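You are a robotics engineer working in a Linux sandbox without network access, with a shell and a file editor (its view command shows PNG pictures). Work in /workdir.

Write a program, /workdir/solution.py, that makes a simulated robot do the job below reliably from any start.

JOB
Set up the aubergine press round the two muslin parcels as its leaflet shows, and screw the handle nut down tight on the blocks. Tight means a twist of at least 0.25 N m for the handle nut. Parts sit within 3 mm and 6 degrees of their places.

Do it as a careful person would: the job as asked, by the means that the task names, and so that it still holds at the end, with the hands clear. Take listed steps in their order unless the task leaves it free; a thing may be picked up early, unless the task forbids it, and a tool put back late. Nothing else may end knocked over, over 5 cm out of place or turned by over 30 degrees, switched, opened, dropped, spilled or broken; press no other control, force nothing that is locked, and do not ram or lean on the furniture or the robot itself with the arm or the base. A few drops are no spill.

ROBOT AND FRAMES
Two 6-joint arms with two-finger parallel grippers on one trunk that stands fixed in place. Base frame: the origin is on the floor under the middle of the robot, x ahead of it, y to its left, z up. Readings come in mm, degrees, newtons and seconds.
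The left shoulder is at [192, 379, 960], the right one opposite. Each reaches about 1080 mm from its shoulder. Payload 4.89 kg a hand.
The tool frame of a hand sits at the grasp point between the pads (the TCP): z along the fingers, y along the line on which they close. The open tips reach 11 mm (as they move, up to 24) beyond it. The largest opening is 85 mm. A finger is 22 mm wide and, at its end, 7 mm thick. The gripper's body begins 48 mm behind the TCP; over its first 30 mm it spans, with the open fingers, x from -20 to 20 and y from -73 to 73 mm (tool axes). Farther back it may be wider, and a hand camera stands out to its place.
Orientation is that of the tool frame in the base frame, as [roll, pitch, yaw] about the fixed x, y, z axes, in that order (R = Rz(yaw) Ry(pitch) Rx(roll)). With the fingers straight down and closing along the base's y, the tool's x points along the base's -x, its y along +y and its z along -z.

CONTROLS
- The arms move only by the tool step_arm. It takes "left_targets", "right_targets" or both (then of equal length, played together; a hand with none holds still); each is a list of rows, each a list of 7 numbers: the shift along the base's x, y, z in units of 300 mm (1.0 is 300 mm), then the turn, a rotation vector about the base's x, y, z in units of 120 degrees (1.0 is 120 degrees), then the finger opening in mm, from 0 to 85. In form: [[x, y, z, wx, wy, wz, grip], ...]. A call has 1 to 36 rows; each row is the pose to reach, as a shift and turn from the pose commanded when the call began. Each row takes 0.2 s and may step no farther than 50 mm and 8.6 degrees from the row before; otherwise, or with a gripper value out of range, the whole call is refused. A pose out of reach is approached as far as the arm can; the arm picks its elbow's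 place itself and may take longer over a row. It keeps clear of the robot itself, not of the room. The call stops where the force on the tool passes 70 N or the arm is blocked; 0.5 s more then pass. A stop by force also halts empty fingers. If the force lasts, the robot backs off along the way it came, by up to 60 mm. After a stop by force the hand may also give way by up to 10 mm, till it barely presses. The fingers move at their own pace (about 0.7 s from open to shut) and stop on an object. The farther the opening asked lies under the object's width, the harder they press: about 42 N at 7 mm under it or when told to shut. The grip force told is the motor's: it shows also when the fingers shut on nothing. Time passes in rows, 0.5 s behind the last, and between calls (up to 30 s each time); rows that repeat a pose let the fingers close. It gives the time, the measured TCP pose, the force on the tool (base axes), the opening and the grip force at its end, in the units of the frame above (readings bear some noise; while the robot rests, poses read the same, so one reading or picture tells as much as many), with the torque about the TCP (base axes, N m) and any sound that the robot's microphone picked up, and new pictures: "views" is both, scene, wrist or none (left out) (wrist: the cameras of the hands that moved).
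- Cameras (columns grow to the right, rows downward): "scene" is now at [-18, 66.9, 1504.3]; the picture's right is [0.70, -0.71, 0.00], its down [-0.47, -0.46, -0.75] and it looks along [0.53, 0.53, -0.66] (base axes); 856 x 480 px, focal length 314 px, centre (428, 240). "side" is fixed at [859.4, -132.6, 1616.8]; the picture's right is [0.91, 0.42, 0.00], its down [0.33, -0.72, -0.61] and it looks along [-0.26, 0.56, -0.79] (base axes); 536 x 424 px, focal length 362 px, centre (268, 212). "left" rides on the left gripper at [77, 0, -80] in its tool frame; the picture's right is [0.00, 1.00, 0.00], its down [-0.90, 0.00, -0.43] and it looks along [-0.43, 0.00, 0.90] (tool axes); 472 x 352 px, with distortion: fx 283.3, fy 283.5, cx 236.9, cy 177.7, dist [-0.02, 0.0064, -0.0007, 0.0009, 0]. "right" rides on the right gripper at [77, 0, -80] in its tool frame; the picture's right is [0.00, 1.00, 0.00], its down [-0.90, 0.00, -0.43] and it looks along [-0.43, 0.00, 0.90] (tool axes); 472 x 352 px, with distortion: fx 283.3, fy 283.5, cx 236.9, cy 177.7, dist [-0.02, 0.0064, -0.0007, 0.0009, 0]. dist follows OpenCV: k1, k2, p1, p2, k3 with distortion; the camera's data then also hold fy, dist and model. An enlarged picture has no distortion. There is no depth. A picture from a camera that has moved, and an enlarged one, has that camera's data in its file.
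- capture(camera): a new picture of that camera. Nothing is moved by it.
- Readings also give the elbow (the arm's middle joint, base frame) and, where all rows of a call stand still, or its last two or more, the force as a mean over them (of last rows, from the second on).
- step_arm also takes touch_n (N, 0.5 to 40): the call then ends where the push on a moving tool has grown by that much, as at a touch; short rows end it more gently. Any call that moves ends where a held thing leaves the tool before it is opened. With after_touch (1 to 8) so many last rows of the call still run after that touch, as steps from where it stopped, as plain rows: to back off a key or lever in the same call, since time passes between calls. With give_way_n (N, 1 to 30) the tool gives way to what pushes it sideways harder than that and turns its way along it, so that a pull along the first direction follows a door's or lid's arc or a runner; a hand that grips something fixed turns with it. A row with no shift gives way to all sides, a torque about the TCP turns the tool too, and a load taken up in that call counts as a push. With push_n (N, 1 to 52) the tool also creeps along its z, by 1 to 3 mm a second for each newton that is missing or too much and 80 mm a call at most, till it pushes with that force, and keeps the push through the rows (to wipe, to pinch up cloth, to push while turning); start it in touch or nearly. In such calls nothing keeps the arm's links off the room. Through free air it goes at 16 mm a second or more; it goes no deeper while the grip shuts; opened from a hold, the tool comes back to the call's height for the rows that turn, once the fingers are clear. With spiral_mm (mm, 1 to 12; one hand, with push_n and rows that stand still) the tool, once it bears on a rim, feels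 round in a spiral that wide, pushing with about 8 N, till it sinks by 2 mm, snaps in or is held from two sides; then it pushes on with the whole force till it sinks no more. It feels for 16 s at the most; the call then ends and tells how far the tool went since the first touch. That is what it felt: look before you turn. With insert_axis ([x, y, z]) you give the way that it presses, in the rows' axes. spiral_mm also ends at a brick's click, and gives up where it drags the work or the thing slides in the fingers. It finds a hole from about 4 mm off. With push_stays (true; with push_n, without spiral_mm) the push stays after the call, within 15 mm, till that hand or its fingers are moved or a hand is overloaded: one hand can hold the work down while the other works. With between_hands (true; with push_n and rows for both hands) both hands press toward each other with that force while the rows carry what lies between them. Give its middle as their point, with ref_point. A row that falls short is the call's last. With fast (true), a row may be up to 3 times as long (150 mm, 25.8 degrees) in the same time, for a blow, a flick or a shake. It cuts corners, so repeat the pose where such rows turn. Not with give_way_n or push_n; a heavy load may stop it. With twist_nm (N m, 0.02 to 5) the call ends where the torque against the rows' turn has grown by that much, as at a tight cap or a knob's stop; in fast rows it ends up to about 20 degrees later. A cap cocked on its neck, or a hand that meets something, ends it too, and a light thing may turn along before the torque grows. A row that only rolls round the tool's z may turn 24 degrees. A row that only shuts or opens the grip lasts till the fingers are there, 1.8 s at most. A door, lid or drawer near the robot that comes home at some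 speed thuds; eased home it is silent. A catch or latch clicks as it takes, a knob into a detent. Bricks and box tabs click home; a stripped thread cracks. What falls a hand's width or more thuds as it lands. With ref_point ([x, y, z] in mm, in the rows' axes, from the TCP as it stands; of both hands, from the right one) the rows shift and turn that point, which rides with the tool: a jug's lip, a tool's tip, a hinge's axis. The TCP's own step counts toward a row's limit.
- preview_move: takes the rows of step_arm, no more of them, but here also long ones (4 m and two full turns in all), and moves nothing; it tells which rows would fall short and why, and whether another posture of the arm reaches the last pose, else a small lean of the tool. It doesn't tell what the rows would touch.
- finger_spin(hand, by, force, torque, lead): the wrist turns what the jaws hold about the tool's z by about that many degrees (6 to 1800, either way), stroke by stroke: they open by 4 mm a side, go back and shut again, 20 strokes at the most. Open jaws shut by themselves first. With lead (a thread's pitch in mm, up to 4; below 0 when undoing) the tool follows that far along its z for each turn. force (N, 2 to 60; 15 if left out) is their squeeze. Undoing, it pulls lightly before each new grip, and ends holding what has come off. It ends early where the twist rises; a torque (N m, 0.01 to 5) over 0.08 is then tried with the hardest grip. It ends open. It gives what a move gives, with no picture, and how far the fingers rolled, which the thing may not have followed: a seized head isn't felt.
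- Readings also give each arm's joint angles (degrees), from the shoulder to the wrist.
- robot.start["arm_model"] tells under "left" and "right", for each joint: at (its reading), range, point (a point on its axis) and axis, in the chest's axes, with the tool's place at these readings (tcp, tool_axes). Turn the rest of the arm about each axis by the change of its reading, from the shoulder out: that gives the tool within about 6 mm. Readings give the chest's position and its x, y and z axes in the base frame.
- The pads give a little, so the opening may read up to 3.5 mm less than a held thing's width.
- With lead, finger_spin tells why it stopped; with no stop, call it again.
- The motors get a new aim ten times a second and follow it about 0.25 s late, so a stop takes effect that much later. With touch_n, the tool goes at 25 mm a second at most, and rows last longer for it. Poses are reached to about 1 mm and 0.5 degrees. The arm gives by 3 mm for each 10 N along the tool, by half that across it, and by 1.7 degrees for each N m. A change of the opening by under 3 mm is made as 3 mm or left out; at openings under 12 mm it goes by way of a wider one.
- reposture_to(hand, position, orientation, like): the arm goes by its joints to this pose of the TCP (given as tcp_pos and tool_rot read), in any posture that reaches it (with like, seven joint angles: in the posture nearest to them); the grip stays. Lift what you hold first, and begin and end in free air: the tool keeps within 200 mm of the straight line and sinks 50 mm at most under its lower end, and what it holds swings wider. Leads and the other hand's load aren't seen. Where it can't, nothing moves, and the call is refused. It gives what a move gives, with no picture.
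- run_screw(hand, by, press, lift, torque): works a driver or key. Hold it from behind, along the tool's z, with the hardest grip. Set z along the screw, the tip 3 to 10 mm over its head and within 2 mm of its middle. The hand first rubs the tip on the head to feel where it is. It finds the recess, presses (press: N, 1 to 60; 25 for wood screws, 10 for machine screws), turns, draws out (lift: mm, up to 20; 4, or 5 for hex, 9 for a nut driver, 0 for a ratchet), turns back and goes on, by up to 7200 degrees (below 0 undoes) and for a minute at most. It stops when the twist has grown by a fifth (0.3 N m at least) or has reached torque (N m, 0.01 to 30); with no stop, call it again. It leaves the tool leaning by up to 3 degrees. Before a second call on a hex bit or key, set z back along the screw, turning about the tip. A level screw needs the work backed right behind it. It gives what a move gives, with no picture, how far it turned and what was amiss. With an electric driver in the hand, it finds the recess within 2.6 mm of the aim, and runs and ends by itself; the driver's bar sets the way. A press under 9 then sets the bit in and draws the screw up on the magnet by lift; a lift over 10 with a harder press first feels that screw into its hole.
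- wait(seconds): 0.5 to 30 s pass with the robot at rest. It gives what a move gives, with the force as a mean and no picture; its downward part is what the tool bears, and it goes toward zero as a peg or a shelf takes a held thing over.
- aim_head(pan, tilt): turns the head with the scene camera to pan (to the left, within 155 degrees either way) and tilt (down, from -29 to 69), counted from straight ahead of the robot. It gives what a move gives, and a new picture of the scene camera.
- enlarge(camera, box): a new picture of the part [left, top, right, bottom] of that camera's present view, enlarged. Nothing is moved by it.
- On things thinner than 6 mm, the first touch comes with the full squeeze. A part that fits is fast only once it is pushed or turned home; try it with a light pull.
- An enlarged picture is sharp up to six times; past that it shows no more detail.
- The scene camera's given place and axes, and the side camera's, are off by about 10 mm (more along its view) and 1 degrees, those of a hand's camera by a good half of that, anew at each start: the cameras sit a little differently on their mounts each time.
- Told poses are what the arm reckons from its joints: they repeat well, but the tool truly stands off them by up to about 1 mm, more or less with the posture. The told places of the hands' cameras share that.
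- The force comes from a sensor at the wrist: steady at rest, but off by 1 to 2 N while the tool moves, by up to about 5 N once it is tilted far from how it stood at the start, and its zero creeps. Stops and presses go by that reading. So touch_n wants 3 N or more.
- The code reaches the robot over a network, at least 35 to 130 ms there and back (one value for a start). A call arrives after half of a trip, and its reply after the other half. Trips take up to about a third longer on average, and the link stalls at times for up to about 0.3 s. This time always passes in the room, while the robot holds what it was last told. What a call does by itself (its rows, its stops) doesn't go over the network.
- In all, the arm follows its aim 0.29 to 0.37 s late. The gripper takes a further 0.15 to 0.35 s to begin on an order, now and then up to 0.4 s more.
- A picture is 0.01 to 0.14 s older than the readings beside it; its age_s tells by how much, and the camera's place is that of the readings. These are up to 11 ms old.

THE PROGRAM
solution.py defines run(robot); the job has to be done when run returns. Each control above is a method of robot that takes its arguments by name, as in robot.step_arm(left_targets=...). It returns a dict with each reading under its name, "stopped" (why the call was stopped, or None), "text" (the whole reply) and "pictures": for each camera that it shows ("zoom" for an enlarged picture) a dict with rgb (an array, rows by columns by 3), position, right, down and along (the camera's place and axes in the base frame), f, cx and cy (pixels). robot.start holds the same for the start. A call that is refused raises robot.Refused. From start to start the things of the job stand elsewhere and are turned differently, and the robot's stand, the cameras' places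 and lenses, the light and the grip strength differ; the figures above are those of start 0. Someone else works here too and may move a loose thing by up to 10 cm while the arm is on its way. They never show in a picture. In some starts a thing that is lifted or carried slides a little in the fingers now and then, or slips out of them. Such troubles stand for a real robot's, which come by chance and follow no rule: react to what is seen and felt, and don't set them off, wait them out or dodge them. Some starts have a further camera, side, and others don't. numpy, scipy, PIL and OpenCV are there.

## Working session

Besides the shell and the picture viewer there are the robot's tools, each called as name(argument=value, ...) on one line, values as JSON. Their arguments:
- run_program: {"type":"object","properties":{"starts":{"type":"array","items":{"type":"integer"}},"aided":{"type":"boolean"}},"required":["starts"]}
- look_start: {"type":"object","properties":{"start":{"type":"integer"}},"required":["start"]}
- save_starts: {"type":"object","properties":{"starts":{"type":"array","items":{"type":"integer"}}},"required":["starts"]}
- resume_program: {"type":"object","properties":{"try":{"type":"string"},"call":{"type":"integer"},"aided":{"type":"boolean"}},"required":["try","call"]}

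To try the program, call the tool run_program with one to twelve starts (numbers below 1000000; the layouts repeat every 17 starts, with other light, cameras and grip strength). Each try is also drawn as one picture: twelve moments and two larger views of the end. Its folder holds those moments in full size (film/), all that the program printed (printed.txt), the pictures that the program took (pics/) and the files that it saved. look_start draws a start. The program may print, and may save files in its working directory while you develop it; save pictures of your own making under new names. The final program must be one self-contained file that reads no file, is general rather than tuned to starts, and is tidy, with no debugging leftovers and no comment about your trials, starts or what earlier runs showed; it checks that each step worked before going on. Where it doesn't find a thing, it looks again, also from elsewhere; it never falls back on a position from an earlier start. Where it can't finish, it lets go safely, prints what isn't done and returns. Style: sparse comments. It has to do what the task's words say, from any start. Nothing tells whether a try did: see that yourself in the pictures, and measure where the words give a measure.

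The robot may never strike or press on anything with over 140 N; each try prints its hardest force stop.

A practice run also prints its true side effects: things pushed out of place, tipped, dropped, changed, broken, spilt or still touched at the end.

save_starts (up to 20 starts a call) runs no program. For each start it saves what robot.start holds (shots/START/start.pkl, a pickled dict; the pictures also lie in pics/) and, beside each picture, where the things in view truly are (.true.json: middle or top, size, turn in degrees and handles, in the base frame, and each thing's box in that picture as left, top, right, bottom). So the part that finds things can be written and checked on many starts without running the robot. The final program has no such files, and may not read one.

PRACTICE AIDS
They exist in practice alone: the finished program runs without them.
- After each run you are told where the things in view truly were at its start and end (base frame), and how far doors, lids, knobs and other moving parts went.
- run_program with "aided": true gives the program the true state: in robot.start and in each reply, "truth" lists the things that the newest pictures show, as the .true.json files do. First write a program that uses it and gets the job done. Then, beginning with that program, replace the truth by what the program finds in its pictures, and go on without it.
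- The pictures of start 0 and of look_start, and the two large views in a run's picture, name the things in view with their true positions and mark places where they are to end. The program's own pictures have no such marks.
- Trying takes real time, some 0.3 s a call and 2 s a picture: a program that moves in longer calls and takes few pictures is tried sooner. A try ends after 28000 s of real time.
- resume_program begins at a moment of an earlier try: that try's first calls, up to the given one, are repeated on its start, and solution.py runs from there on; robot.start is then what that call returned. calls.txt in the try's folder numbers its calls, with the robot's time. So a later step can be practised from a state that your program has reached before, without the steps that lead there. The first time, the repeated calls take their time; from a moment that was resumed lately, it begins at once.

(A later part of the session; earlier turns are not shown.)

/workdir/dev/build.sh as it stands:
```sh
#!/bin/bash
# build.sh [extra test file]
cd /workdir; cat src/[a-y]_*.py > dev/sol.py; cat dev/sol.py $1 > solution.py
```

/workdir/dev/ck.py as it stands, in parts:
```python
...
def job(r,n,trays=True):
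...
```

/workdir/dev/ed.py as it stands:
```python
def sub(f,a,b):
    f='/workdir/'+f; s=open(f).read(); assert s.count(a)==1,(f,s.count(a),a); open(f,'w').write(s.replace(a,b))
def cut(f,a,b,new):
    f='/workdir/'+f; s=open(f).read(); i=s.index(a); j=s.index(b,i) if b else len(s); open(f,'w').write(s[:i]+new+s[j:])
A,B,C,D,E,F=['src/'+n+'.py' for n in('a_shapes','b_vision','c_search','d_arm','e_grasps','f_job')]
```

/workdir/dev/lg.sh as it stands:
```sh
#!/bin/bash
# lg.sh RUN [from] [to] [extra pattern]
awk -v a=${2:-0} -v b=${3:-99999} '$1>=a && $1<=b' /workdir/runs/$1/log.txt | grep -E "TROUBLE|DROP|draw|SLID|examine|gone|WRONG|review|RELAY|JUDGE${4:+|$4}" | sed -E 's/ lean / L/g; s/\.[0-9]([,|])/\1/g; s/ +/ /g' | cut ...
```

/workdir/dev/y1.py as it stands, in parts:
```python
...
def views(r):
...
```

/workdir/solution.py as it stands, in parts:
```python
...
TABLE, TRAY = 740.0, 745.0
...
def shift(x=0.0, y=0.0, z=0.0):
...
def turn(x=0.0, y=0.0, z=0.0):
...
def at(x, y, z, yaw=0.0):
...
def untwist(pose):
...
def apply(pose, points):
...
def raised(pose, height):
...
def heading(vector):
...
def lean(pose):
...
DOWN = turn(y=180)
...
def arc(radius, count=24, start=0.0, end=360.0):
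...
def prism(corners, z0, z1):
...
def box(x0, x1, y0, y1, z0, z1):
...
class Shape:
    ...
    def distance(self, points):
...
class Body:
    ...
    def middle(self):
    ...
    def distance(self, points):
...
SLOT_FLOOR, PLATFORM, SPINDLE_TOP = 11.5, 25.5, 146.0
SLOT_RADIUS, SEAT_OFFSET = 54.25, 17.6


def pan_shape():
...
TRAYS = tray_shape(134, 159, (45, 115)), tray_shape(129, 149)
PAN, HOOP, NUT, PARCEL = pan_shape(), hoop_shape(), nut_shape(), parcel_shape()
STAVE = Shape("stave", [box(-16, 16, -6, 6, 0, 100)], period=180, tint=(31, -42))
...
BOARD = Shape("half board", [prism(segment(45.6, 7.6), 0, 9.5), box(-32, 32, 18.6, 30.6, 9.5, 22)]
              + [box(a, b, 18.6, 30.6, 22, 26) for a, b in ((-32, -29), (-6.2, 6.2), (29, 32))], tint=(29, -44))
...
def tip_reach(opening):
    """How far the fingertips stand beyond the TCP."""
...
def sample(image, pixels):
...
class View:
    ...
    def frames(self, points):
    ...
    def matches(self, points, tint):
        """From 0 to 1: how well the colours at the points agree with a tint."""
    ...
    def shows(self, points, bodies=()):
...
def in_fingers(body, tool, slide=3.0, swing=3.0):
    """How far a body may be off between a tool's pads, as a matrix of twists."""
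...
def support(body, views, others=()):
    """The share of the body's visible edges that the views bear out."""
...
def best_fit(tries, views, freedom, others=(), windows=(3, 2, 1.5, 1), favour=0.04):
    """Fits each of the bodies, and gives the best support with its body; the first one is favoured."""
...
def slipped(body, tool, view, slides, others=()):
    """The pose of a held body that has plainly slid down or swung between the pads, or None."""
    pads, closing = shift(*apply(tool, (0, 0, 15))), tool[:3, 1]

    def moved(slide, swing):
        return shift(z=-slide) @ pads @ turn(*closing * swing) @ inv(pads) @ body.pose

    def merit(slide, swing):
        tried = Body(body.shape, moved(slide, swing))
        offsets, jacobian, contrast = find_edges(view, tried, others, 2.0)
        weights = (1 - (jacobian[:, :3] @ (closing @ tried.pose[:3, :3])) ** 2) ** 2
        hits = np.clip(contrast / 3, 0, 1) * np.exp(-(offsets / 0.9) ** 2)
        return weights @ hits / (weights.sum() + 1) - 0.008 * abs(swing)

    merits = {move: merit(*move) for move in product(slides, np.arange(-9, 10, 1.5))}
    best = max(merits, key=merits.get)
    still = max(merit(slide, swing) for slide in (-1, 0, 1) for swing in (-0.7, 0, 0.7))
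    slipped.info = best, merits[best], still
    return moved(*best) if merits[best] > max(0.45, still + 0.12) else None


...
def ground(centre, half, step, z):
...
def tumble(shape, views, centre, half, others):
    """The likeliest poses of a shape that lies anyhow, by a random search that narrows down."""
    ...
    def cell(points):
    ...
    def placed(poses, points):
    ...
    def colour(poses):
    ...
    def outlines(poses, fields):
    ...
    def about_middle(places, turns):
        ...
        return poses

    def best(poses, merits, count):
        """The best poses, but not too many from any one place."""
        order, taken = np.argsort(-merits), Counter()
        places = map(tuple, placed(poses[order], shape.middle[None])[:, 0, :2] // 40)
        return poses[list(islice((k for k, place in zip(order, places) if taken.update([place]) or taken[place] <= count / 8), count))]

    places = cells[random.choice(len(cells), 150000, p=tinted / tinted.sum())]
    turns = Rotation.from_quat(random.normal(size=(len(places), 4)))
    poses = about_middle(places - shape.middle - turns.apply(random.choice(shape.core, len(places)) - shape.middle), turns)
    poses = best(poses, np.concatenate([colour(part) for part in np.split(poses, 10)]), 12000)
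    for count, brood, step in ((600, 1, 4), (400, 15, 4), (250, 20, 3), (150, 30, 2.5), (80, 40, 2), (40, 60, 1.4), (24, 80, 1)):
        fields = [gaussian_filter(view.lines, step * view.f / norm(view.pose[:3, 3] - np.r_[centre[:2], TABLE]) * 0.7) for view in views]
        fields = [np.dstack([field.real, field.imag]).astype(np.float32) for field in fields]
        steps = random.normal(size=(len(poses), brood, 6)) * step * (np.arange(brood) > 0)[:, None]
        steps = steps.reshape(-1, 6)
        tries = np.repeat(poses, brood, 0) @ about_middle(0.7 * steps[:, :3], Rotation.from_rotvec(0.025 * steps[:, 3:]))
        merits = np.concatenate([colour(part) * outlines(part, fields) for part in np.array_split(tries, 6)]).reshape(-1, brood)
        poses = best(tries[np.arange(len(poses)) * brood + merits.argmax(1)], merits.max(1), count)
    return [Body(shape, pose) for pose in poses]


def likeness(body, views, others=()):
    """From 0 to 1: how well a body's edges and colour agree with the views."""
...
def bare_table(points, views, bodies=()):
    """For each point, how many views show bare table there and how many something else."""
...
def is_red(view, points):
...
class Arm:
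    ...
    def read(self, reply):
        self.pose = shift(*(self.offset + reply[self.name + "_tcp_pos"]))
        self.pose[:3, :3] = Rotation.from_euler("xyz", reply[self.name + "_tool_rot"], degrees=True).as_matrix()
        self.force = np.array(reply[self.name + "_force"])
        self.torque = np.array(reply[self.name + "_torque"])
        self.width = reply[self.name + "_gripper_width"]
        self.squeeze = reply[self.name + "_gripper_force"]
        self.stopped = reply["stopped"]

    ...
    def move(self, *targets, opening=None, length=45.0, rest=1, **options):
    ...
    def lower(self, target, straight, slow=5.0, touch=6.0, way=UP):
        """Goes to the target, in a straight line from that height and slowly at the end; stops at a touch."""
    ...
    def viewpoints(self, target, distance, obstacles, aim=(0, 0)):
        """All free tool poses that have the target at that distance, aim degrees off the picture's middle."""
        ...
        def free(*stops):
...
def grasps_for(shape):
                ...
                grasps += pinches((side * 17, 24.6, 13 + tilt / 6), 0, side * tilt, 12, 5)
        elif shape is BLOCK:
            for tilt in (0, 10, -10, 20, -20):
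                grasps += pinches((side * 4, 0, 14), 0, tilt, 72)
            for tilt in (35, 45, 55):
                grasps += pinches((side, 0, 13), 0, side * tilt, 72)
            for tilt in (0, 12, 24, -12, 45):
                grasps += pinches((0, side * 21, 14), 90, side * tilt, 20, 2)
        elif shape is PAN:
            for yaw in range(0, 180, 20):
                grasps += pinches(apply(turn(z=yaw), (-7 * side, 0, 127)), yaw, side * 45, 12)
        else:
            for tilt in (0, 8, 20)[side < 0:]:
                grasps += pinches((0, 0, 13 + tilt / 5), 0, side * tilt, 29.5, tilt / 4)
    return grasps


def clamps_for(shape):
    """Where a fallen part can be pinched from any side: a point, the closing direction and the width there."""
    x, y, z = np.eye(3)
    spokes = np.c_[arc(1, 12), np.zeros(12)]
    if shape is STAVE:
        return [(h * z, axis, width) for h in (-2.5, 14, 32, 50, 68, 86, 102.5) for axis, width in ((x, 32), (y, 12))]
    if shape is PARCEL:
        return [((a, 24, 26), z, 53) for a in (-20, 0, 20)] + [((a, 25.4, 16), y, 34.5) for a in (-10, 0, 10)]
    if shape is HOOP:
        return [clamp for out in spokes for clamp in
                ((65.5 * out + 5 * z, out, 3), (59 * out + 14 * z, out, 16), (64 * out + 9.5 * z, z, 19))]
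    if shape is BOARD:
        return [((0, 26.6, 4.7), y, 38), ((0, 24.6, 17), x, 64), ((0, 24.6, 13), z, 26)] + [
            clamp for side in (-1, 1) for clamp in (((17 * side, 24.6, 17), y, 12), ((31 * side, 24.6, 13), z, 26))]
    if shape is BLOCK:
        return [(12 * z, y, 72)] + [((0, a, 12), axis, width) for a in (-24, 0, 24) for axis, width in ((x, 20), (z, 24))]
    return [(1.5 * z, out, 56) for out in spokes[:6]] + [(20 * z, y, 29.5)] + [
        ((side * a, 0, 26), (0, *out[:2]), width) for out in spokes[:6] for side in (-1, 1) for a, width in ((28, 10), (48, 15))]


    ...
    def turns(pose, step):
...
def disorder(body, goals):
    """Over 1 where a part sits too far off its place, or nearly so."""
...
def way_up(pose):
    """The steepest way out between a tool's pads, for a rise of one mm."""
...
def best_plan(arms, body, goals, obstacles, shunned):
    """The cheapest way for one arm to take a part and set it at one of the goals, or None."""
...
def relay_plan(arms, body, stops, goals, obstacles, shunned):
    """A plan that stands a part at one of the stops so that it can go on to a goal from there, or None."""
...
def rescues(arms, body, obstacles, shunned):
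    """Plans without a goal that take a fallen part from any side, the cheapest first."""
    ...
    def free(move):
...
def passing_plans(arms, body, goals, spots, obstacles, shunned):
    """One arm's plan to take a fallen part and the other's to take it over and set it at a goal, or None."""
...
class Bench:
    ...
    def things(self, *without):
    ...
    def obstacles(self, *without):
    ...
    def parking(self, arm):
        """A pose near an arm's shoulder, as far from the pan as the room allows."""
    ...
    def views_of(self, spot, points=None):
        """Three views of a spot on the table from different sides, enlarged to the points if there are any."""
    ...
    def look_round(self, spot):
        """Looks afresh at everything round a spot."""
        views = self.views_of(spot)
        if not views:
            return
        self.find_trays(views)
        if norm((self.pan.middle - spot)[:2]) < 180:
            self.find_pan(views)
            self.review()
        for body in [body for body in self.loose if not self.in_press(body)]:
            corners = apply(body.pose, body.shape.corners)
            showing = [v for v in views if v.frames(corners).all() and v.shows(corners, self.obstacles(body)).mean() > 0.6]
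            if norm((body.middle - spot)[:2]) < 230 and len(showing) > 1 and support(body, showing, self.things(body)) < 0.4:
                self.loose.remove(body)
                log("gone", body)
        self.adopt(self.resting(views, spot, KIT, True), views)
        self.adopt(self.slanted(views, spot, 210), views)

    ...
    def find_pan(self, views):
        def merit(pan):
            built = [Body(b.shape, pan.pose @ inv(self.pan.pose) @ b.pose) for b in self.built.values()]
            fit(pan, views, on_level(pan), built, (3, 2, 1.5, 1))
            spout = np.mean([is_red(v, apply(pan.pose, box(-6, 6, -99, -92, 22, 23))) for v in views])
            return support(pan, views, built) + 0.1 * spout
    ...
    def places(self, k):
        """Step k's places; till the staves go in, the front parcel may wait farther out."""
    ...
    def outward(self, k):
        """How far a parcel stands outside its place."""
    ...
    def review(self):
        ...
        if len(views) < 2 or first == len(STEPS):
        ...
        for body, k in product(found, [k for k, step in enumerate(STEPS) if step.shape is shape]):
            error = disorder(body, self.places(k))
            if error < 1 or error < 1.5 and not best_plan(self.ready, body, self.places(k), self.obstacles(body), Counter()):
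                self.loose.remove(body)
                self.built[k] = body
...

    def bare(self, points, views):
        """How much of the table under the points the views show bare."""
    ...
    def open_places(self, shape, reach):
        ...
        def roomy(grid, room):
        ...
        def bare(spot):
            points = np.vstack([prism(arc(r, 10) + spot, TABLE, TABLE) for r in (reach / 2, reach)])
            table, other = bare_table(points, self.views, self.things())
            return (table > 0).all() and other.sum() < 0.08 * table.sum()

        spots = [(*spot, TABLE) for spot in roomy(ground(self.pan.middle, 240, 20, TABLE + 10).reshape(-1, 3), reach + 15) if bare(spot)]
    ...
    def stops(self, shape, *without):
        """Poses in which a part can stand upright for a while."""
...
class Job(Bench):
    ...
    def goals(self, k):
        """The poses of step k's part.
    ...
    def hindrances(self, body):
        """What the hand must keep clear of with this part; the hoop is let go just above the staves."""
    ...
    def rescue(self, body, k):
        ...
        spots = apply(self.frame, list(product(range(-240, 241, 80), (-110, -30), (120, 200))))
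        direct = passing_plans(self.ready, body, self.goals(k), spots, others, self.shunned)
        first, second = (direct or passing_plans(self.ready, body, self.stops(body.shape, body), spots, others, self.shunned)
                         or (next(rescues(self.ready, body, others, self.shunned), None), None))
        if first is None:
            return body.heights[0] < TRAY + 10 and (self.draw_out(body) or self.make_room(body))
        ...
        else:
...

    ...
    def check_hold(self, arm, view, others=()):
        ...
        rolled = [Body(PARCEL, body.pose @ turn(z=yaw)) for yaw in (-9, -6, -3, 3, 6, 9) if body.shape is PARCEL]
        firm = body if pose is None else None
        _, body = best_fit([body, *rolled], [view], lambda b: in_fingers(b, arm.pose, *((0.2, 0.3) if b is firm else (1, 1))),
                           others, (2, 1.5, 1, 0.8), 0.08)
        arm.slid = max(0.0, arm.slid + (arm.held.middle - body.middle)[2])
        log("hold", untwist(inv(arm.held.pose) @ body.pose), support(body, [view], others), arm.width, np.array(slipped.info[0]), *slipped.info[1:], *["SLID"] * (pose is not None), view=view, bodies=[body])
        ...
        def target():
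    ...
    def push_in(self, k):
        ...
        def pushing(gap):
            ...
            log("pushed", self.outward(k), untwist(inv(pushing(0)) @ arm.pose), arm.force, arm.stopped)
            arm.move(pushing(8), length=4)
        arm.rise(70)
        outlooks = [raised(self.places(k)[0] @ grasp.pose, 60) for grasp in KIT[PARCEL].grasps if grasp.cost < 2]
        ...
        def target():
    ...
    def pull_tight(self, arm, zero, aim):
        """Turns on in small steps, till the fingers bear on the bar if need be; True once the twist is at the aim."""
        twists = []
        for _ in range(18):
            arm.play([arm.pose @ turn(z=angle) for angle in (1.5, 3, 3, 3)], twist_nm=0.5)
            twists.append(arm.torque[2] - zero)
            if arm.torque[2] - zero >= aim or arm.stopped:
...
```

```bash
cd /workdir/dev; for s in 58 59 60 61 62 63 64 65 66 67 68 69; do echo == $s; ./lg.sh 044_start$s 0 135 "pushed|placed [01] |other [01] |in press" | grep -v "SLID\|examine\|gone" | tail -n +4| cut -c1-110; grep " tight" ../runs/044_start$s/log.txt | sed -E 's/ +/ /g' | cut -c1-160; done
```

```text
== 58
 75 197s pushed 3.67 [ 0. 0.61 0.28 -0.02 -0.3 -0.18] [ 0. 0.1 -0.2] None
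 79 204s other 0 [-0.12 -0.04 0.03] 0.17 0.85
 79 204s placed 1 [-0.21 -0.73 0.05] 3.43 0.39
 79 204s TROUBLE a parcel seems to sit wrong
 97 240s in press parcel(812,-67,791|77.3 L0.5) 0.80 [-0.19 0.33 0.29] 0.73
 97 240s in press parcel(862,-78,791|-101.5 L0.8) 0.72 [-0.64 0.33 0.09] 1.10
 97 240s review 2 14
 97 240s plan 2 stave(1028,230,746|57.7 L90.0) left 60.00 32 48 10.06 RELAY [730.04 8.11]
 405 863s tight [0.22 0.18 0.13 0. 0.09 0.25 0.35 0.48] 0.46 29.20 None
== 59
 76 192s pushed 3.10 [ 0.06 -0.03 0.8 0.25 0.1 0.39] [-0.1 0.1 0.5] None
 80 200s other 1 [0.39 0.3 0.09] 0.84 0.90
 80 200s placed 0 [-0.4 -0.55 0.08] 0.95 1.00
 415 870s tight [-0.01 0.05 0.1 0.11 0.32 0.37 0.45 0.39 0.29 0.31 0.24 0.19 0.09 0.3 0.42 0.74] 0.46 30.00 None
== 60
 78 200s pushed 4.39 [0.43 0.1 0.11 0.2 0.2 0.03] [-0.4 0.3 -0.2] None
 82 207s other 1 [ 0.19 -0.19 0.14] 1.03 0.84
 82 207s placed 0 [ 0.72 -0.61 0.1 ] 0.37 0.99
 86 219s pushed 1.41 [-0.23 0.79 0.51 0.32 -0.2 0.13] [-0.1 0.2 -0.4] None
 90 226s other 1 [ 0.2 -0.14 0.13] 1.34 0.86
 90 226s placed 0 [ 0.06 -0.55 0.17] 0.19 0.99
 412 864s tight [0.12 0.05 0.03 0.15 0.23 0.32 0.28 0.4 0.39 0.28 0.31 0.21 0.15 0.24 0.48] 0.46 29.90 None
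== 61
 75 194s pushed 4.52 [ 0.46 -0.3 0.1 0.09 0.1 -0.07] [0. 0.1 0.7] None
 79 202s other 1 [-0.07 0.18 0. ] 0.17 0.88
 79 202s placed 0 [-0.96 -0.3 0.04] 0.83 0.92
 381 825s tight [0.21 0.24 0.2 0.15 0.14 0.07 0.26 0.34 0.26 0.34 0.36 0.36 0.27 0.3 0.23 0.24 0.55] 0.46 29.90 None
== 62
 76 188s pushed 3.84 [-0.06 -0.33 0.2 -0.09 -0.1 0.06] [ 0.2 -0.3 0.3] None
 80 195s other 1 [-0.2 0.01 -0.01] 0.72 0.96
 80 195s placed 0 [-0.82 2.91 0.11] 4.26 0.35 WRONG
 80 195s TROUBLE a parcel seems to sit wrong
 98 230s in press parcel(728,-8,791|91.5 L0.2) 0.78 [-0.22 -0.88 0.06] 0.22
 98 230s in press parcel(780,-6,791|-88.5 L0.6) 0.69 [-0.57 -0.61 0.28] 0.60
 98 230s review 2 14
 411 857s tight [0.22 0.36 0.3 0.27 0.19 0.12 0.12 0.36 0.4 0.39 0.32 0.31 0.36 0.22 0.27 0.49] 0.46 30.10 None
== 63
 77 204s pushed 3.51 [ 0.24 -0.02 0.06 -0.1 0.1 0.02] [-0.4 -0.4 0.8] None
 81 211s other 0 [ 0.13 -1.15 0.12] 0.19 0.85
 81 211s placed 1 [-0.61 -0.76 0.16] 0.27 0.89
 391 825s tight [0.26 0.25 0.17 0.13 0.04 0.25 0.36 0.44 0.41 0.38 0.34 0.32 0.25 0.21 0.04] 0.46 29.60 stopped in row 4 (right 
 404 850s tight [ 0.24 0.2 0.12 0.04 -0.02 -0.06] 0.40 29.30 stopped in row 4 (right 
 418 874s tight [0.24 0.22 0.13 0.07 0. 0.33 0.53] 0.37 29.30 None
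== 64
 77 201s pushed 4.21 [-0.25 -0.25 0.02 0.1 -0.1 0.01] [-0.6 0.2 -0.3] None
 81 208s other 1 [-0.48 0.1 0.16] 0.26 0.94
 81 208s placed 0 [ 0.82 3.07 -0.02] 4.65 0.40 WRONG
 81 208s TROUBLE a parcel seems to sit wrong
 99 243s in press parcel(794,-106,791|83.3 L1.0) 0.69 [-0.08 0.2 0.27] 1.21
 99 243s in press parcel(845,-112,791|-97.0 L0.1) 0.65 [-0.68 0.31 0.01] 0.51
 99 243s review 2 14
 468 1046s tight [ 0.25 0.25 0.17 0.12 -0.01 0.31 0.47] 0.46 29.20 None
== 65
 77 190s pushed 4.30 [-0.32 -0.11 -0.06 -0.05 0. -0.43] [ 0.2 -0.3 -0.1] None
 81 197s other 0 [-0.07 -0.13 0.09] 0.15 0.98
 81 197s placed 1 [ 0.77 -0.69 -0.04] 3.69 0.39
 81 197s TROUBLE a parcel seems to sit wrong
 98 228s in press parcel(760,-78,791|170.5 L0.3) 0.78 [ 0.45 0.72 -0.11] 1.32
 98 228s in press parcel(767,-28,791|-8.1 L0.7) 0.72 [ 0.25 -0.08 0.09] 0.69
 98 228s review 2 14
 459 983s tight [0.07 0.04 0.1 0.16 0.24 0.37 0.29 0.21 0.31 0.3 0.27 0.22 0.12 0.36 0.52] 0.46 30.00 None
== 66
 99 236s placed 0 [-0.37 0.21 0.01] 0.34 0.99
 103 248s pushed 3.89 [-0.1 0.87 0.03 -0.21 0.4 -0.12] [-0.1 0. 0.2] None
 107 255s other 1 [-0.54 0.3 -0.07] 1.32 0.87
 107 255s placed 0 [-0.93 -0.11 0.03] 4.28 0.40
 107 255s TROUBLE a parcel seems to sit wrong
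 124 283s in press parcel(825,-10,791|-14.4 L0.4) 0.79 [-0.55 -0.51 -0.28] 0.36
 124 283s in press parcel(811,-59,791|164.6 L0.5) 0.78 [-1.31 0.47 -0.06] 1.03
 124 283s review 2 14
 434 905s tight [0.08 0.14 0.13 0.27 0.43 0.49] 0.46 29.20 None
== 67
 111 305s other 0 [0.02 1.11 0.13] 0.65 0.82
 111 305s placed 1 [-0.97 -0.46 -0. ] 0.51 0.93
 116 323s pushed 2.96 [ 0.2 -0.4 0.17 0.12 0.1 0.14] [0.5 0. 0.6] None
 120 330s other 0 [0.6 1.22 0. ] 0.88 0.83
 120 330s placed 1 [-0.96 -0.89 0.09] 0.16 0.85
 503 1132s tight [ 0.13 0.18 0.08 0.05 -0.07 0.11 0.24 0.29 0.31 0.39 0.38 0.33 0.14 0.18 0.12 -0.06] 0.46 29.70 stopped in row 4 (right 
 516 1157s tight [-0.03 0.07 0.07 0.23 0.36 0.41] 0.40 29.20 None
== 68
 104 329s other 0 [ 0.6 -0.08 0.11] 0.35 0.80
 104 329s placed 1 [0.34 0.58 0.01] 0.48 0.90
 108 341s pushed 3.34 [ 0.11 0.62 -0.29 0.05 0. 0.37] [ 0. 0.1 -0.7] None
 112 348s other 0 [ 0.56 -0.07 0.09] 0.20 0.85
 112 348s placed 1 [-0.26 -0.54 0.02] 0.58 1.00
 442 989s tight [0.1 0.11 0.21 0.25 0.35 0.3 0.32 0.32 0.25 0.18 0.23 0.16 0.44 0.59] 0.46 30.10 None
== 69
 77 198s pushed 4.07 [-0.02 -0.69 -0.13 -0.16 0.1 0.3 ] [-0.5 -0.6 0.2] None
 81 205s other 0 [-0.19 0.28 0.08] 0.30 0.85
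 81 205s placed 1 [-0.77 -0.32 0.08] 0.71 0.82
 384 801s tight [ 0.16 0.24 0.21 0.14 0.07 -0.04 0.09 0.23 0.4 0.34 0.43 0.34 0.28 0.17 0.22 0.14 -0.01] 0.46 29.60 stopped in row 4 (right 
 396 825s tight [0.03 0. 0.19 0.28 0.48] 0.40 29.10 None
```

```bash
cd /workdir/dev; python3 - <<'E'
from ed import *
sub(F,'''            arm.move(pushing(8), length=4)
''','''            self.built[k].pose = self.built[k].pose @ shift(y=-self.outward(k))
            arm.move(pushing(8), length=4)
''')
sub(F,'''        twists = []
        for _ in range(18):''','''        twists = []  #dev
        for _ in range(18):''')
sub(F,"twists.append(arm.torque[2] - zero)","twists.append(arm.torque[2] - zero)  #dev")
sub(B,"slipped.info = best, merits[best], still","slipped.info = best, merits[best], still  #dev")
sub(E,'''    return [(1.5 * z, out, 56)''','''    if shape is PAN:
        return []
    return [(1.5 * z, out, 56)''')
E
cat > final.py <<'E'
import re,glob,ast,sys
s=''.join(open(f).read() for f in sorted(glob.glob('/workdir/src/[a-y]_*.py')))
L=[l for l in s.split('\n') if not re.match(r'\s*(log|checkpoint)\(',l) and not l.endswith('#dev')]
s='\n'.join(L); open('/workdir/solution.py','w').write(s); open('/workdir/dev/final_sol.py','w').write(s)
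T=ast.parse(s)
names=[n.id for n in ast.walk(T) if isinstance(n,ast.Name) and isinstance(n.ctx,ast.Load)]+[n.attr for n in ast.walk(T) if isinstance(n,ast.Attribute) and isinstance(n.ctx,ast.Load)]
for n in ast.walk(T):
    if isinstance(n,(ast.FunctionDef,ast.ClassDef)) and n.name not in names and n.name not in('run','__init__'): print('unused def',n.name)
    if isinstance(n,(ast.Import,ast.ImportFrom)):
        for a in n.names:
            if (a.asname or a.name) not in names: print('unused import',a.name)
    if isinstance(n,ast.Attribute) and isinstance(n.ctx,ast.Store) and n.attr not in names: print('unused attr',n.attr)
    if isinstance(n,ast.FunctionDef):
        ld={m.id for m in ast.walk(n) if isinstance(m,ast.Name) and isinstance(m.ctx,ast.Load)}
        for m in ast.walk(n):
            if isinstance(m,ast.Name) and isinstance(m.ctx,ast.Store) and m.id not in ld and m.id!='_': print('unused local',n.name,m.id)
        for a in n.args.args:
            if a.arg not in ld and a.arg!='self': print('unused arg',n.name,a.arg)
for n in T.body:
    if isinstance(n,ast.Assign):
        for m in ast.walk(n):
            if isinstance(m,ast.Name) and isinstance(m.ctx,ast.Store) and m.id not in names: print('unused global',m.id)
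print(len(L),'lines; longest',max(map(len,L)),'; over 130:',sum(len(l)>130 for l in L), 'log' in names)
E
python3 final.py; awk 'length>130{print FILENAME": "FNR": "length}' ../solution.py
```

```text
unused attr force
2254 lines; longest 137 ; over 130: 5 True
../solution.py: 619: 135
../solution.py: 626: 137
../solution.py: 1260: 134
../solution.py: 1699: 137
../solution.py: 1770: 134
```

```bash
cd /workdir/dev; python3 - <<'E'
from ed import *
sub(D,'''self.force = np.array(reply[self.name + "_force"])''','''self.force = np.array(reply[self.name + "_force"])  #dev''')
E
python3 final.py; awk 'length>120{print FNR": "$0}' ../solution.py
```

```text
2253 lines; longest 137 ; over 130: 5 True
267:         pieces += [box(max(x - 13, -114.5), min(x + 13, 114.5), y - 11.7, y + 11.7, 5, 19) for x in range(-120, 121, 60)]
279: LEAFLET = Shape("leaflet", [np.array([(x, y, z) for x in (-218, 218) for y, z in ((-4, 0), (148, 268), (200, 0))], float)])
583:     tinted = sum(seen * view.matches(grid.reshape(len(grid), -1, 3), shape.tint).ravel() for view, seen in zip(views, shown))
597:         return np.sqrt(tinted[cell(inside)]).mean(1) * free[cell(inside)].mean(1) ** 3 * (inside[..., 2].min(1) > TABLE - 2)
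607:             hits, total = hits + (visible * (sample(field, pixels) @ (1, 1j) * along).real).sum(1), total + visible.sum(1)
619:         return poses[list(islice((k for k, place in zip(order, places) if taken.update([place]) or taken[place] <= count / 8), count))]
623:     poses = about_middle(places - shape.middle - turns.apply(random.choice(shape.core, len(places)) - shape.middle), turns)
625:     for count, brood, step in ((600, 1, 4), (400, 15, 4), (250, 20, 3), (150, 30, 2.5), (80, 40, 2), (40, 60, 1.4), (24, 80, 1)):
626:         fields = [gaussian_filter(view.lines, step * view.f / norm(view.pose[:3, 3] - np.r_[centre[:2], TABLE]) * 0.7) for view in views]
630:         tries = np.repeat(poses, brood, 0) @ about_middle(0.7 * steps[:, :3], Rotation.from_rotvec(0.025 * steps[:, 3:]))
631:         merits = np.concatenate([colour(part) * outlines(part, fields) for part in np.array_split(tries, 6)]).reshape(-1, brood)
767:             merit[k] += is_red(view, apply(turned.pose, box(-6, 6, -99, -92, 22, 23))).mean() + 8 * support(turned, [view])
938:             picture = self.robot.enlarge(camera=self.name, box=np.r_[middle - half, middle + half].tolist())["pictures"]["zoom"]
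1091:         return [(12 * z, y, 72)] + [((0, a, 12), axis, width) for a in (-24, 0, 24) for axis, width in ((x, 20), (z, 24))]
1095:         ((side * a, 0, 26), (0, *out[:2]), width) for out in spokes[:6] for side in (-1, 1) for a, width in ((28, 10), (48, 15))]
1139:     errors = [(body.middle - apply(goal, body.shape.middle), norm(untwist(inv(goal) @ body.pose)[3:])) for goal in goals]
1255:         pose = (at(*apply(body.pose, point), heading(closing) - 90) @ turn(x=np.degrees(np.arcsin(np.clip(closing[2], -1, 1))))
1259:             options += [(cost + strain(arm, rolled, 60), arm, rolled, width) for arm in arms for rolled in (pose, pose @ turn(z=180))]
1260:     for cost, arm, pose, width in sorted((option for option in options if option[0] < np.inf), key=lambda option: option[0]):
1275:     ways = [*arc(1, 16), *(side * other.pose[:2, 0] for other in obstacles if other.shape is TRAYS[0] for side in (-1, 1))]
1385:         places = [shift(*arm.shoulder[:2]) @ turn(z=bearing) @ shift(470, 0, 1080) @ DOWN for bearing in range(-25, 26, 5)]
1454:         options = arm.viewpoints(target, 400, self.obstacles(), (8, 0)) or arm.viewpoints(target, 520, self.obstacles(), (8, 0))
1485:         touching = (points[:, 2] < TRAY + 14) | np.any([other.distance(points) < 8 for other in self.obstacles()], axis=0)
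1498:         views, others = self.views_of(body.middle, body.middle + prism(arc(body.shape.radius + 12), 0, 0)), self.things()
1502:         sure, seen = best_fit([other for other in tries if norm(other.middle - body.middle) < 45], views, anyhow, others)
1543:         self.homes = [Body(body.shape, body.pose) for body in self.loose if body.shape is not STAVE and lean(body.pose) < 5]
1564:             showing = [v for v in views if v.frames(corners).all() and v.shows(corners, self.obstacles(body)).mean() > 0.6]
1565:             if norm((body.middle - spot)[:2]) < 230 and len(showing) > 1 and support(body, showing, self.things(body)) < 0.4:
1644:             merit, expected = likeness(body, views, others), any(norm(body.middle - other.middle) < 4 for other in known)
1665:             if error < 1 or error < 1.5 and not best_plan(self.ready, body, self.places(k), self.obstacles(body), Counter()):
1688:         """Places with so much room round them: on the bare table near the pan, on a tray, or where such a part stood."""
1698:         spots = [(*spot, TABLE) for spot in roomy(ground(self.pan.middle, 240, 20, TABLE + 10).reshape(-1, 3), reach + 15) if bare(spot)]
1760:         return self.obstacles(body, *(other for other in self.built.values() if body.shape is HOOP and other.shape is STAVE))
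1769:             plan = direct or relay_plan(self.ready, body, self.stops(shape, body), self.goals(k), self.hindrances(body), self.shunned)
1789:         """Gets a fallen part to step k's place, or else upright, or at least into the open; False if there is no way."""
1793:         first, second = (direct or passing_plans(self.ready, body, self.stops(body.shape, body), spots, others, self.shunned)
1900:         arm.lower(raised(target, -1.0 if body.shape is BOARD else 0), (arm.pose - target)[2, 3] - 10, way=way_up(target))
1932:         _, body = best_fit([body, *rolled], [view], lambda b: in_fingers(b, arm.pose, *((0.2, 0.3) if b is firm else (1, 1))),
1982:             arm.lower(raised(target(), 0 if entry.drop else -2.5 - arm.slid), entry.straight, 18 if shape in (STAVE, NUT) else 8)
```

```bash
cd /workdir/dev; cat > e9.py <<'E'
from ed import *
sub(A,"""        pieces += [box(max(x - 13, -114.5), min(x + 13, 114.5), y - 11.7, y + 11.7, 5, 19) for x in range(-120, 121, 60)]
""","""        pieces += [box(*np.clip((x - 13, x + 13), -114.5, 114.5), y - 11.7, y + 11.7, 5, 19)
                   for x in range(-120, 121, 60)]
""")
sub(A,"""[np.array([(x, y, z) for x in (-218, 218) for y, z in ((-4, 0), (148, 268), (200, 0))], float)])""",
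"""[np.array([(x, y, z) for x in (-218.0, 218.0)
                                      for y, z in ((-4, 0), (148, 268), (200, 0))])])""")
sub(C,"""    tinted = sum(seen * view.matches(grid.reshape(len(grid), -1, 3), shape.tint).ravel() for view, seen in zip(views, shown))
""","""    tinted = sum(seen * view.matches(grid.reshape(len(grid), -1, 3), shape.tint).ravel()
                 for view, seen in zip(views, shown))
""")
sub(C,"""        return np.sqrt(tinted[cell(inside)]).mean(1) * free[cell(inside)].mean(1) ** 3 * (inside[..., 2].min(1) > TABLE - 2)
""","""        above = inside[..., 2].min(1) > TABLE - 2
        return np.sqrt(tinted[cell(inside)]).mean(1) * free[cell(inside)].mean(1) ** 3 * above
""")
sub(C,"""            hits, total = hits + (visible * (sample(field, pixels) @ (1, 1j) * along).real).sum(1), total + visible.sum(1)
""","""            hits += (visible * (sample(field, pixels) @ (1, 1j) * along).real).sum(1)
            total += visible.sum(1)
""")
cut(C,"        order, taken = np.argsort(-merits), Counter()","    places = cells[random.choice",'''        places, taken, chosen = placed(poses, shape.middle[None])[:, 0, :2] // 40, Counter(), []
        for k in np.argsort(-merits):
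            taken[tuple(places[k])] += 1
            if taken[tuple(places[k])] <= count / 8:
                chosen.append(k)
            if len(chosen) == count:
                break
        return poses[chosen]

''')
cut(C,"    poses = about_middle(places - shape.middle","    return [Body(shape, pose) for pose in poses]",'''    places = places - turns.apply(random.choice(shape.core, len(places)) - shape.middle)
    poses = about_middle(places - shape.middle, turns)
    poses = best(poses, np.concatenate([colour(part) for part in np.split(poses, 10)]), 12000)
    blurs = [0.7 * view.f / norm(view.pose[:3, 3] - np.r_[centre[:2], TABLE]) for view in views]
    rounds = (600, 1, 4), (400, 15, 4), (250, 20, 3), (150, 30, 2.5), (80, 40, 2), (40, 60, 1.4), (24, 80, 1)
    for count, brood, step in rounds:
        fields = [gaussian_filter(view.lines, step * blur) for view, blur in zip(views, blurs)]
        fields = [np.dstack([field.real, field.imag]).astype(np.float32) for field in fields]
        steps = (random.normal(size=(len(poses), brood, 6)) * step * (np.arange(brood) > 0)[:, None]).reshape(-1, 6)
        moves = about_middle(0.7 * steps[:, :3], Rotation.from_rotvec(0.025 * steps[:, 3:]))
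        tries = np.repeat(poses, brood, 0) @ moves
        merits = np.concatenate([colour(part) * outlines(part, fields) for part in np.array_split(tries, 6)])
        merits = merits.reshape(-1, brood)
        poses = best(tries[np.arange(len(poses)) * brood + merits.argmax(1)], merits.max(1), count)
''')
sub(C,"""merit[k] += is_red(view, apply(turned.pose, box(-6, 6, -99, -92, 22, 23))).mean() + 8 * support(turned, [view])""","""merit[k] += is_red(view, apply(turned.pose, SPOUT)).mean() + 8 * support(turned, [view])""")
sub(F,"apply(pan.pose, box(-6, 6, -99, -92, 22, 23))","apply(pan.pose, SPOUT)")
sub(A,"SLOT_RADIUS, SEAT_OFFSET = 54.25, 17.6\n","SLOT_RADIUS, SEAT_OFFSET = 54.25, 17.6\nSPOUT = box(-6, 6, -99, -92, 22, 23)\n")
sub(D,"""            picture = self.robot.enlarge(camera=self.name, box=np.r_[middle - half, middle + half].tolist())["pictures"]["zoom"]
""","""            corners = np.r_[middle - half, middle + half].tolist()
            picture = self.robot.enlarge(camera=self.name, box=corners)["pictures"]["zoom"]
""")
sub(E,"""        return [(12 * z, y, 72)] + [((0, a, 12), axis, width) for a in (-24, 0, 24) for axis, width in ((x, 20), (z, 24))]
""","""        return [(12 * z, y, 72)] + [((0, a, 12), *across) for a in (-24, 0, 24) for across in ((x, 20), (z, 24))]
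""")
sub(E,"""        ((side * a, 0, 26), (0, *out[:2]), width) for out in spokes[:6] for side in (-1, 1) for a, width in ((28, 10), (48, 15))]
""","""        ((side * a, 0, 26), (0, *out[:2]), width)
        for out in spokes[:6] for side in (-1, 1) for a, width in ((28, 10), (48, 15))]
""")
sub(E,"""norm(untwist(inv(goal) @ body.pose)[3:])) for goal in goals]""","""norm(untwist(inv(goal) @ body.pose)[3:]))
              for goal in goals]""")
sub(E,"""        pose = (at(*apply(body.pose, point), heading(closing) - 90) @ turn(x=np.degrees(np.arcsin(np.clip(closing[2], -1, 1))))
                @ turn(y=tilt) @ DOWN @ shift(z=depth - tip_reach(width)))
""","""        slope = np.degrees(np.arcsin(np.clip(closing[2], -1, 1)))
        pose = (at(*apply(body.pose, point), heading(closing) - 90) @ turn(x=slope) @ turn(y=tilt)
                @ DOWN @ shift(z=depth - tip_reach(width)))
""")
sub(E,"""arm, rolled, width) for arm in arms for rolled in (pose, pose @ turn(z=180))]
    for cost, arm, pose, width in sorted((option for option in options if option[0] < np.inf), key=lambda option: option[0]):
""","""arm, rolled, width)
                        for arm in arms for rolled in (pose, pose @ turn(z=180))]
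    options = [option for option in options if option[0] < np.inf]
    for cost, arm, pose, width in sorted(options, key=lambda option: option[0]):
""")
sub(E,"""    ways = [*arc(1, 16), *(side * other.pose[:2, 0] for other in obstacles if other.shape is TRAYS[0] for side in (-1, 1))]
    for way in ways:
""","""    along = [side * other.pose[:2, 0] for other in obstacles if other.shape is TRAYS[0] for side in (-1, 1)]
    for way in [*arc(1, 16), *along]:
""")
sub(F,"""[shift(*arm.shoulder[:2]) @ turn(z=bearing) @ shift(470, 0, 1080) @ DOWN for bearing in range(-25, 26, 5)]""","""[at(*arm.shoulder[:2], 1080, bearing) @ shift(470) @ DOWN for bearing in range(-25, 26, 5)]""")
sub(F,"""        options = arm.viewpoints(target, 400, self.obstacles(), (8, 0)) or arm.viewpoints(target, 520, self.obstacles(), (8, 0))
""","""        options = (arm.viewpoints(target, 400, self.obstacles(), (8, 0))
                   or arm.viewpoints(target, 520, self.obstacles(), (8, 0)))
""")
sub(F,"""        touching = (points[:, 2] < TRAY + 14) | np.any([other.distance(points) < 8 for other in self.obstacles()], axis=0)
""","""        touching = np.any([points[:, 2] < TRAY + 14] + [other.distance(points) < 8 for other in self.obstacles()], 0)
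""")
sub(F,"""        views, others = self.views_of(body.middle, body.middle + prism(arc(body.shape.radius + 12), 0, 0)), self.things()
""","""        views = self.views_of(body.middle, body.middle + prism(arc(body.shape.radius + 12), 0, 0))
        others = self.things()
""")
sub(F,"""        sure, seen = best_fit([other for other in tries if norm(other.middle - body.middle) < 45], views, anyhow, others)
""","""        tries = [other for other in tries if norm(other.middle - body.middle) < 45]
        sure, seen = best_fit(tries, views, anyhow, others)
""")
sub(F,"""        self.homes = [Body(body.shape, body.pose) for body in self.loose if body.shape is not STAVE and lean(body.pose) < 5]
""","""        self.homes = [Body(b.shape, b.pose) for b in self.loose if b.shape is not STAVE and lean(b.pose) < 5]
""")
sub(F,"""            corners = apply(body.pose, body.shape.corners)
            showing = [v for v in views if v.frames(corners).all() and v.shows(corners, self.obstacles(body)).mean() > 0.6]
            if norm((body.middle - spot)[:2]) < 230 and len(showing) > 1 and support(body, showing, self.things(body)) < 0.4:
""","""            corners, others = apply(body.pose, body.shape.corners), self.obstacles(body)
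            showing = [v for v in views if v.frames(corners).all() and v.shows(corners, others).mean() > 0.6]
            near = norm((body.middle - spot)[:2]) < 230
            if near and len(showing) > 1 and support(body, showing, self.things(body)) < 0.4:
""")
sub(F,"""            merit, expected = likeness(body, views, others), any(norm(body.middle - other.middle) < 4 for other in known)
""","""            merit = likeness(body, views, others)
            expected = any(norm(body.middle - other.middle) < 4 for other in known)
""")
sub(F,"""            error = disorder(body, self.places(k))
            if error < 1 or error < 1.5 and not best_plan(self.ready, body, self.places(k), self.obstacles(body), Counter()):
""","""            places = self.places(k)
            error = disorder(body, places)
            if error < 1 or error < 1.5 and not best_plan(self.ready, body, places, self.obstacles(body), Counter()):
""")
sub(F,'''"""Places with so much room round them: on the bare table near the pan, on a tray, or where such a part stood."""''','''"""Places with so much room: on the bare table near the pan, on a tray, or where such a part stood."""''')
sub(F,"""        spots = [(*spot, TABLE) for spot in roomy(ground(self.pan.middle, 240, 20, TABLE + 10).reshape(-1, 3), reach + 15) if bare(spot)]
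""","""        table = ground(self.pan.middle, 240, 20, TABLE + 10).reshape(-1, 3)
        spots = [(*spot, TABLE) for spot in roomy(table, reach + 15) if bare(spot)]
""")
sub(F,"""            table, other = bare_table(points, self.views, self.things())
            return (table > 0).all() and other.sum() < 0.08 * table.sum()
""","""            plain, other = bare_table(points, self.views, self.things())
            return (plain > 0).all() and other.sum() < 0.08 * plain.sum()
""")
sub(F,"""        return self.obstacles(body, *(other for other in self.built.values() if body.shape is HOOP and other.shape is STAVE))
""","""        return self.obstacles(body, *(b for b in self.built.values() if body.shape is HOOP and b.shape is STAVE))
""")
sub(F,"""            plan = direct or relay_plan(self.ready, body, self.stops(shape, body), self.goals(k), self.hindrances(body), self.shunned)
""","""            plan = direct or relay_plan(self.ready, body, self.stops(shape, body), self.goals(k),
                                        self.hindrances(body), self.shunned)
""")
sub(F,'''"""Gets a fallen part to step k's place, or else upright, or at least into the open; False if there is no way."""''','''"""Gets a fallen part to step k's place, or upright, or at least into the open; False if there is no way."""''')
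cut(F,"        direct = passing_plans(self.ready, body, self.goals(k)","        if first is None:",'''        direct = passing_plans(self.ready, body, self.goals(k), spots, others, self.shunned)
        plans = direct or passing_plans(self.ready, body, self.stops(body.shape, body), spots, others, self.shunned)
        first, second = plans or (next(rescues(self.ready, body, others, self.shunned), None), None)
''')
sub(F,"""        arm.lower(raised(target, -1.0 if body.shape is BOARD else 0), (arm.pose - target)[2, 3] - 10, way=way_up(target))
""","""        deeper = 1.0 if body.shape is BOARD else 0.0
        arm.lower(raised(target, -deeper), (arm.pose - target)[2, 3] - 10, way=way_up(target))
""")
sub(F,"""        firm = body if pose is None else None
        _, body = best_fit([body, *rolled], [view], lambda b: in_fingers(b, arm.pose, *((0.2, 0.3) if b is firm else (1, 1))),
                           others, (2, 1.5, 1, 0.8), 0.08)
""","""        leeway = {body: (0.2, 0.3)} if pose is None else {}
        _, body = best_fit([body, *rolled], [view], lambda b: in_fingers(b, arm.pose, *leeway.get(b, (1, 1))),
                           others, (2, 1.5, 1, 0.8), 0.08)
""")
sub(F,"""            arm.lower(raised(target(), 0 if entry.drop else -2.5 - arm.slid), entry.straight, 18 if shape in (STAVE, NUT) else 8)
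""","""            deeper = 0 if entry.drop else 2.5 + arm.slid
            arm.lower(raised(target(), -deeper), entry.straight, 18 if shape in (STAVE, NUT) else 8)
""")
E
python3 e9.py && python3 final.py; awk 'length>120{print FNR": "$0}' ../solution.py; ./build.sh dev/rec.py; cat > p4.py <<'E'
from ck import *
import time
J=job('040_start53',157); t=time.time()
V=J.views[-3:]
for b in tumble(PARCEL,V,np.array([902,-265,764.]),80,[o for o in J.obstacles() if o.shape is not PARCEL or o.middle[0]<850])[:3]: print(b.middle.round(),lean(b.pose).round())
print(time.time()-t, J.parking(J.arms[0])[:3,3], len(J.stops(PARCEL)))
E
python3 p4.py
```

```text
2284 lines; longest 119 ; over 130: 0 True
[ 985. -195.  793.] 81.0
[ 986. -190.  792.] 86.0
[ 963. -180.  860.] 69.0
6.669723272323608 [ 528.31  460.86 1080.  ] 62
```

```bash
cd /workdir/dev; sed -i "s/157/169/" p4.py; python3 p4.py; python3 final.py; cp -r ../src src_045
```

```text
[ 901. -263.  763.] 88.0
[ 904. -265.  772.] 88.0
[ 899. -263.  782.] 90.0
6.49137020111084 [ 528.31  460.86 1080.  ] 19
2284 lines; longest 119 ; over 130: 0 True
```

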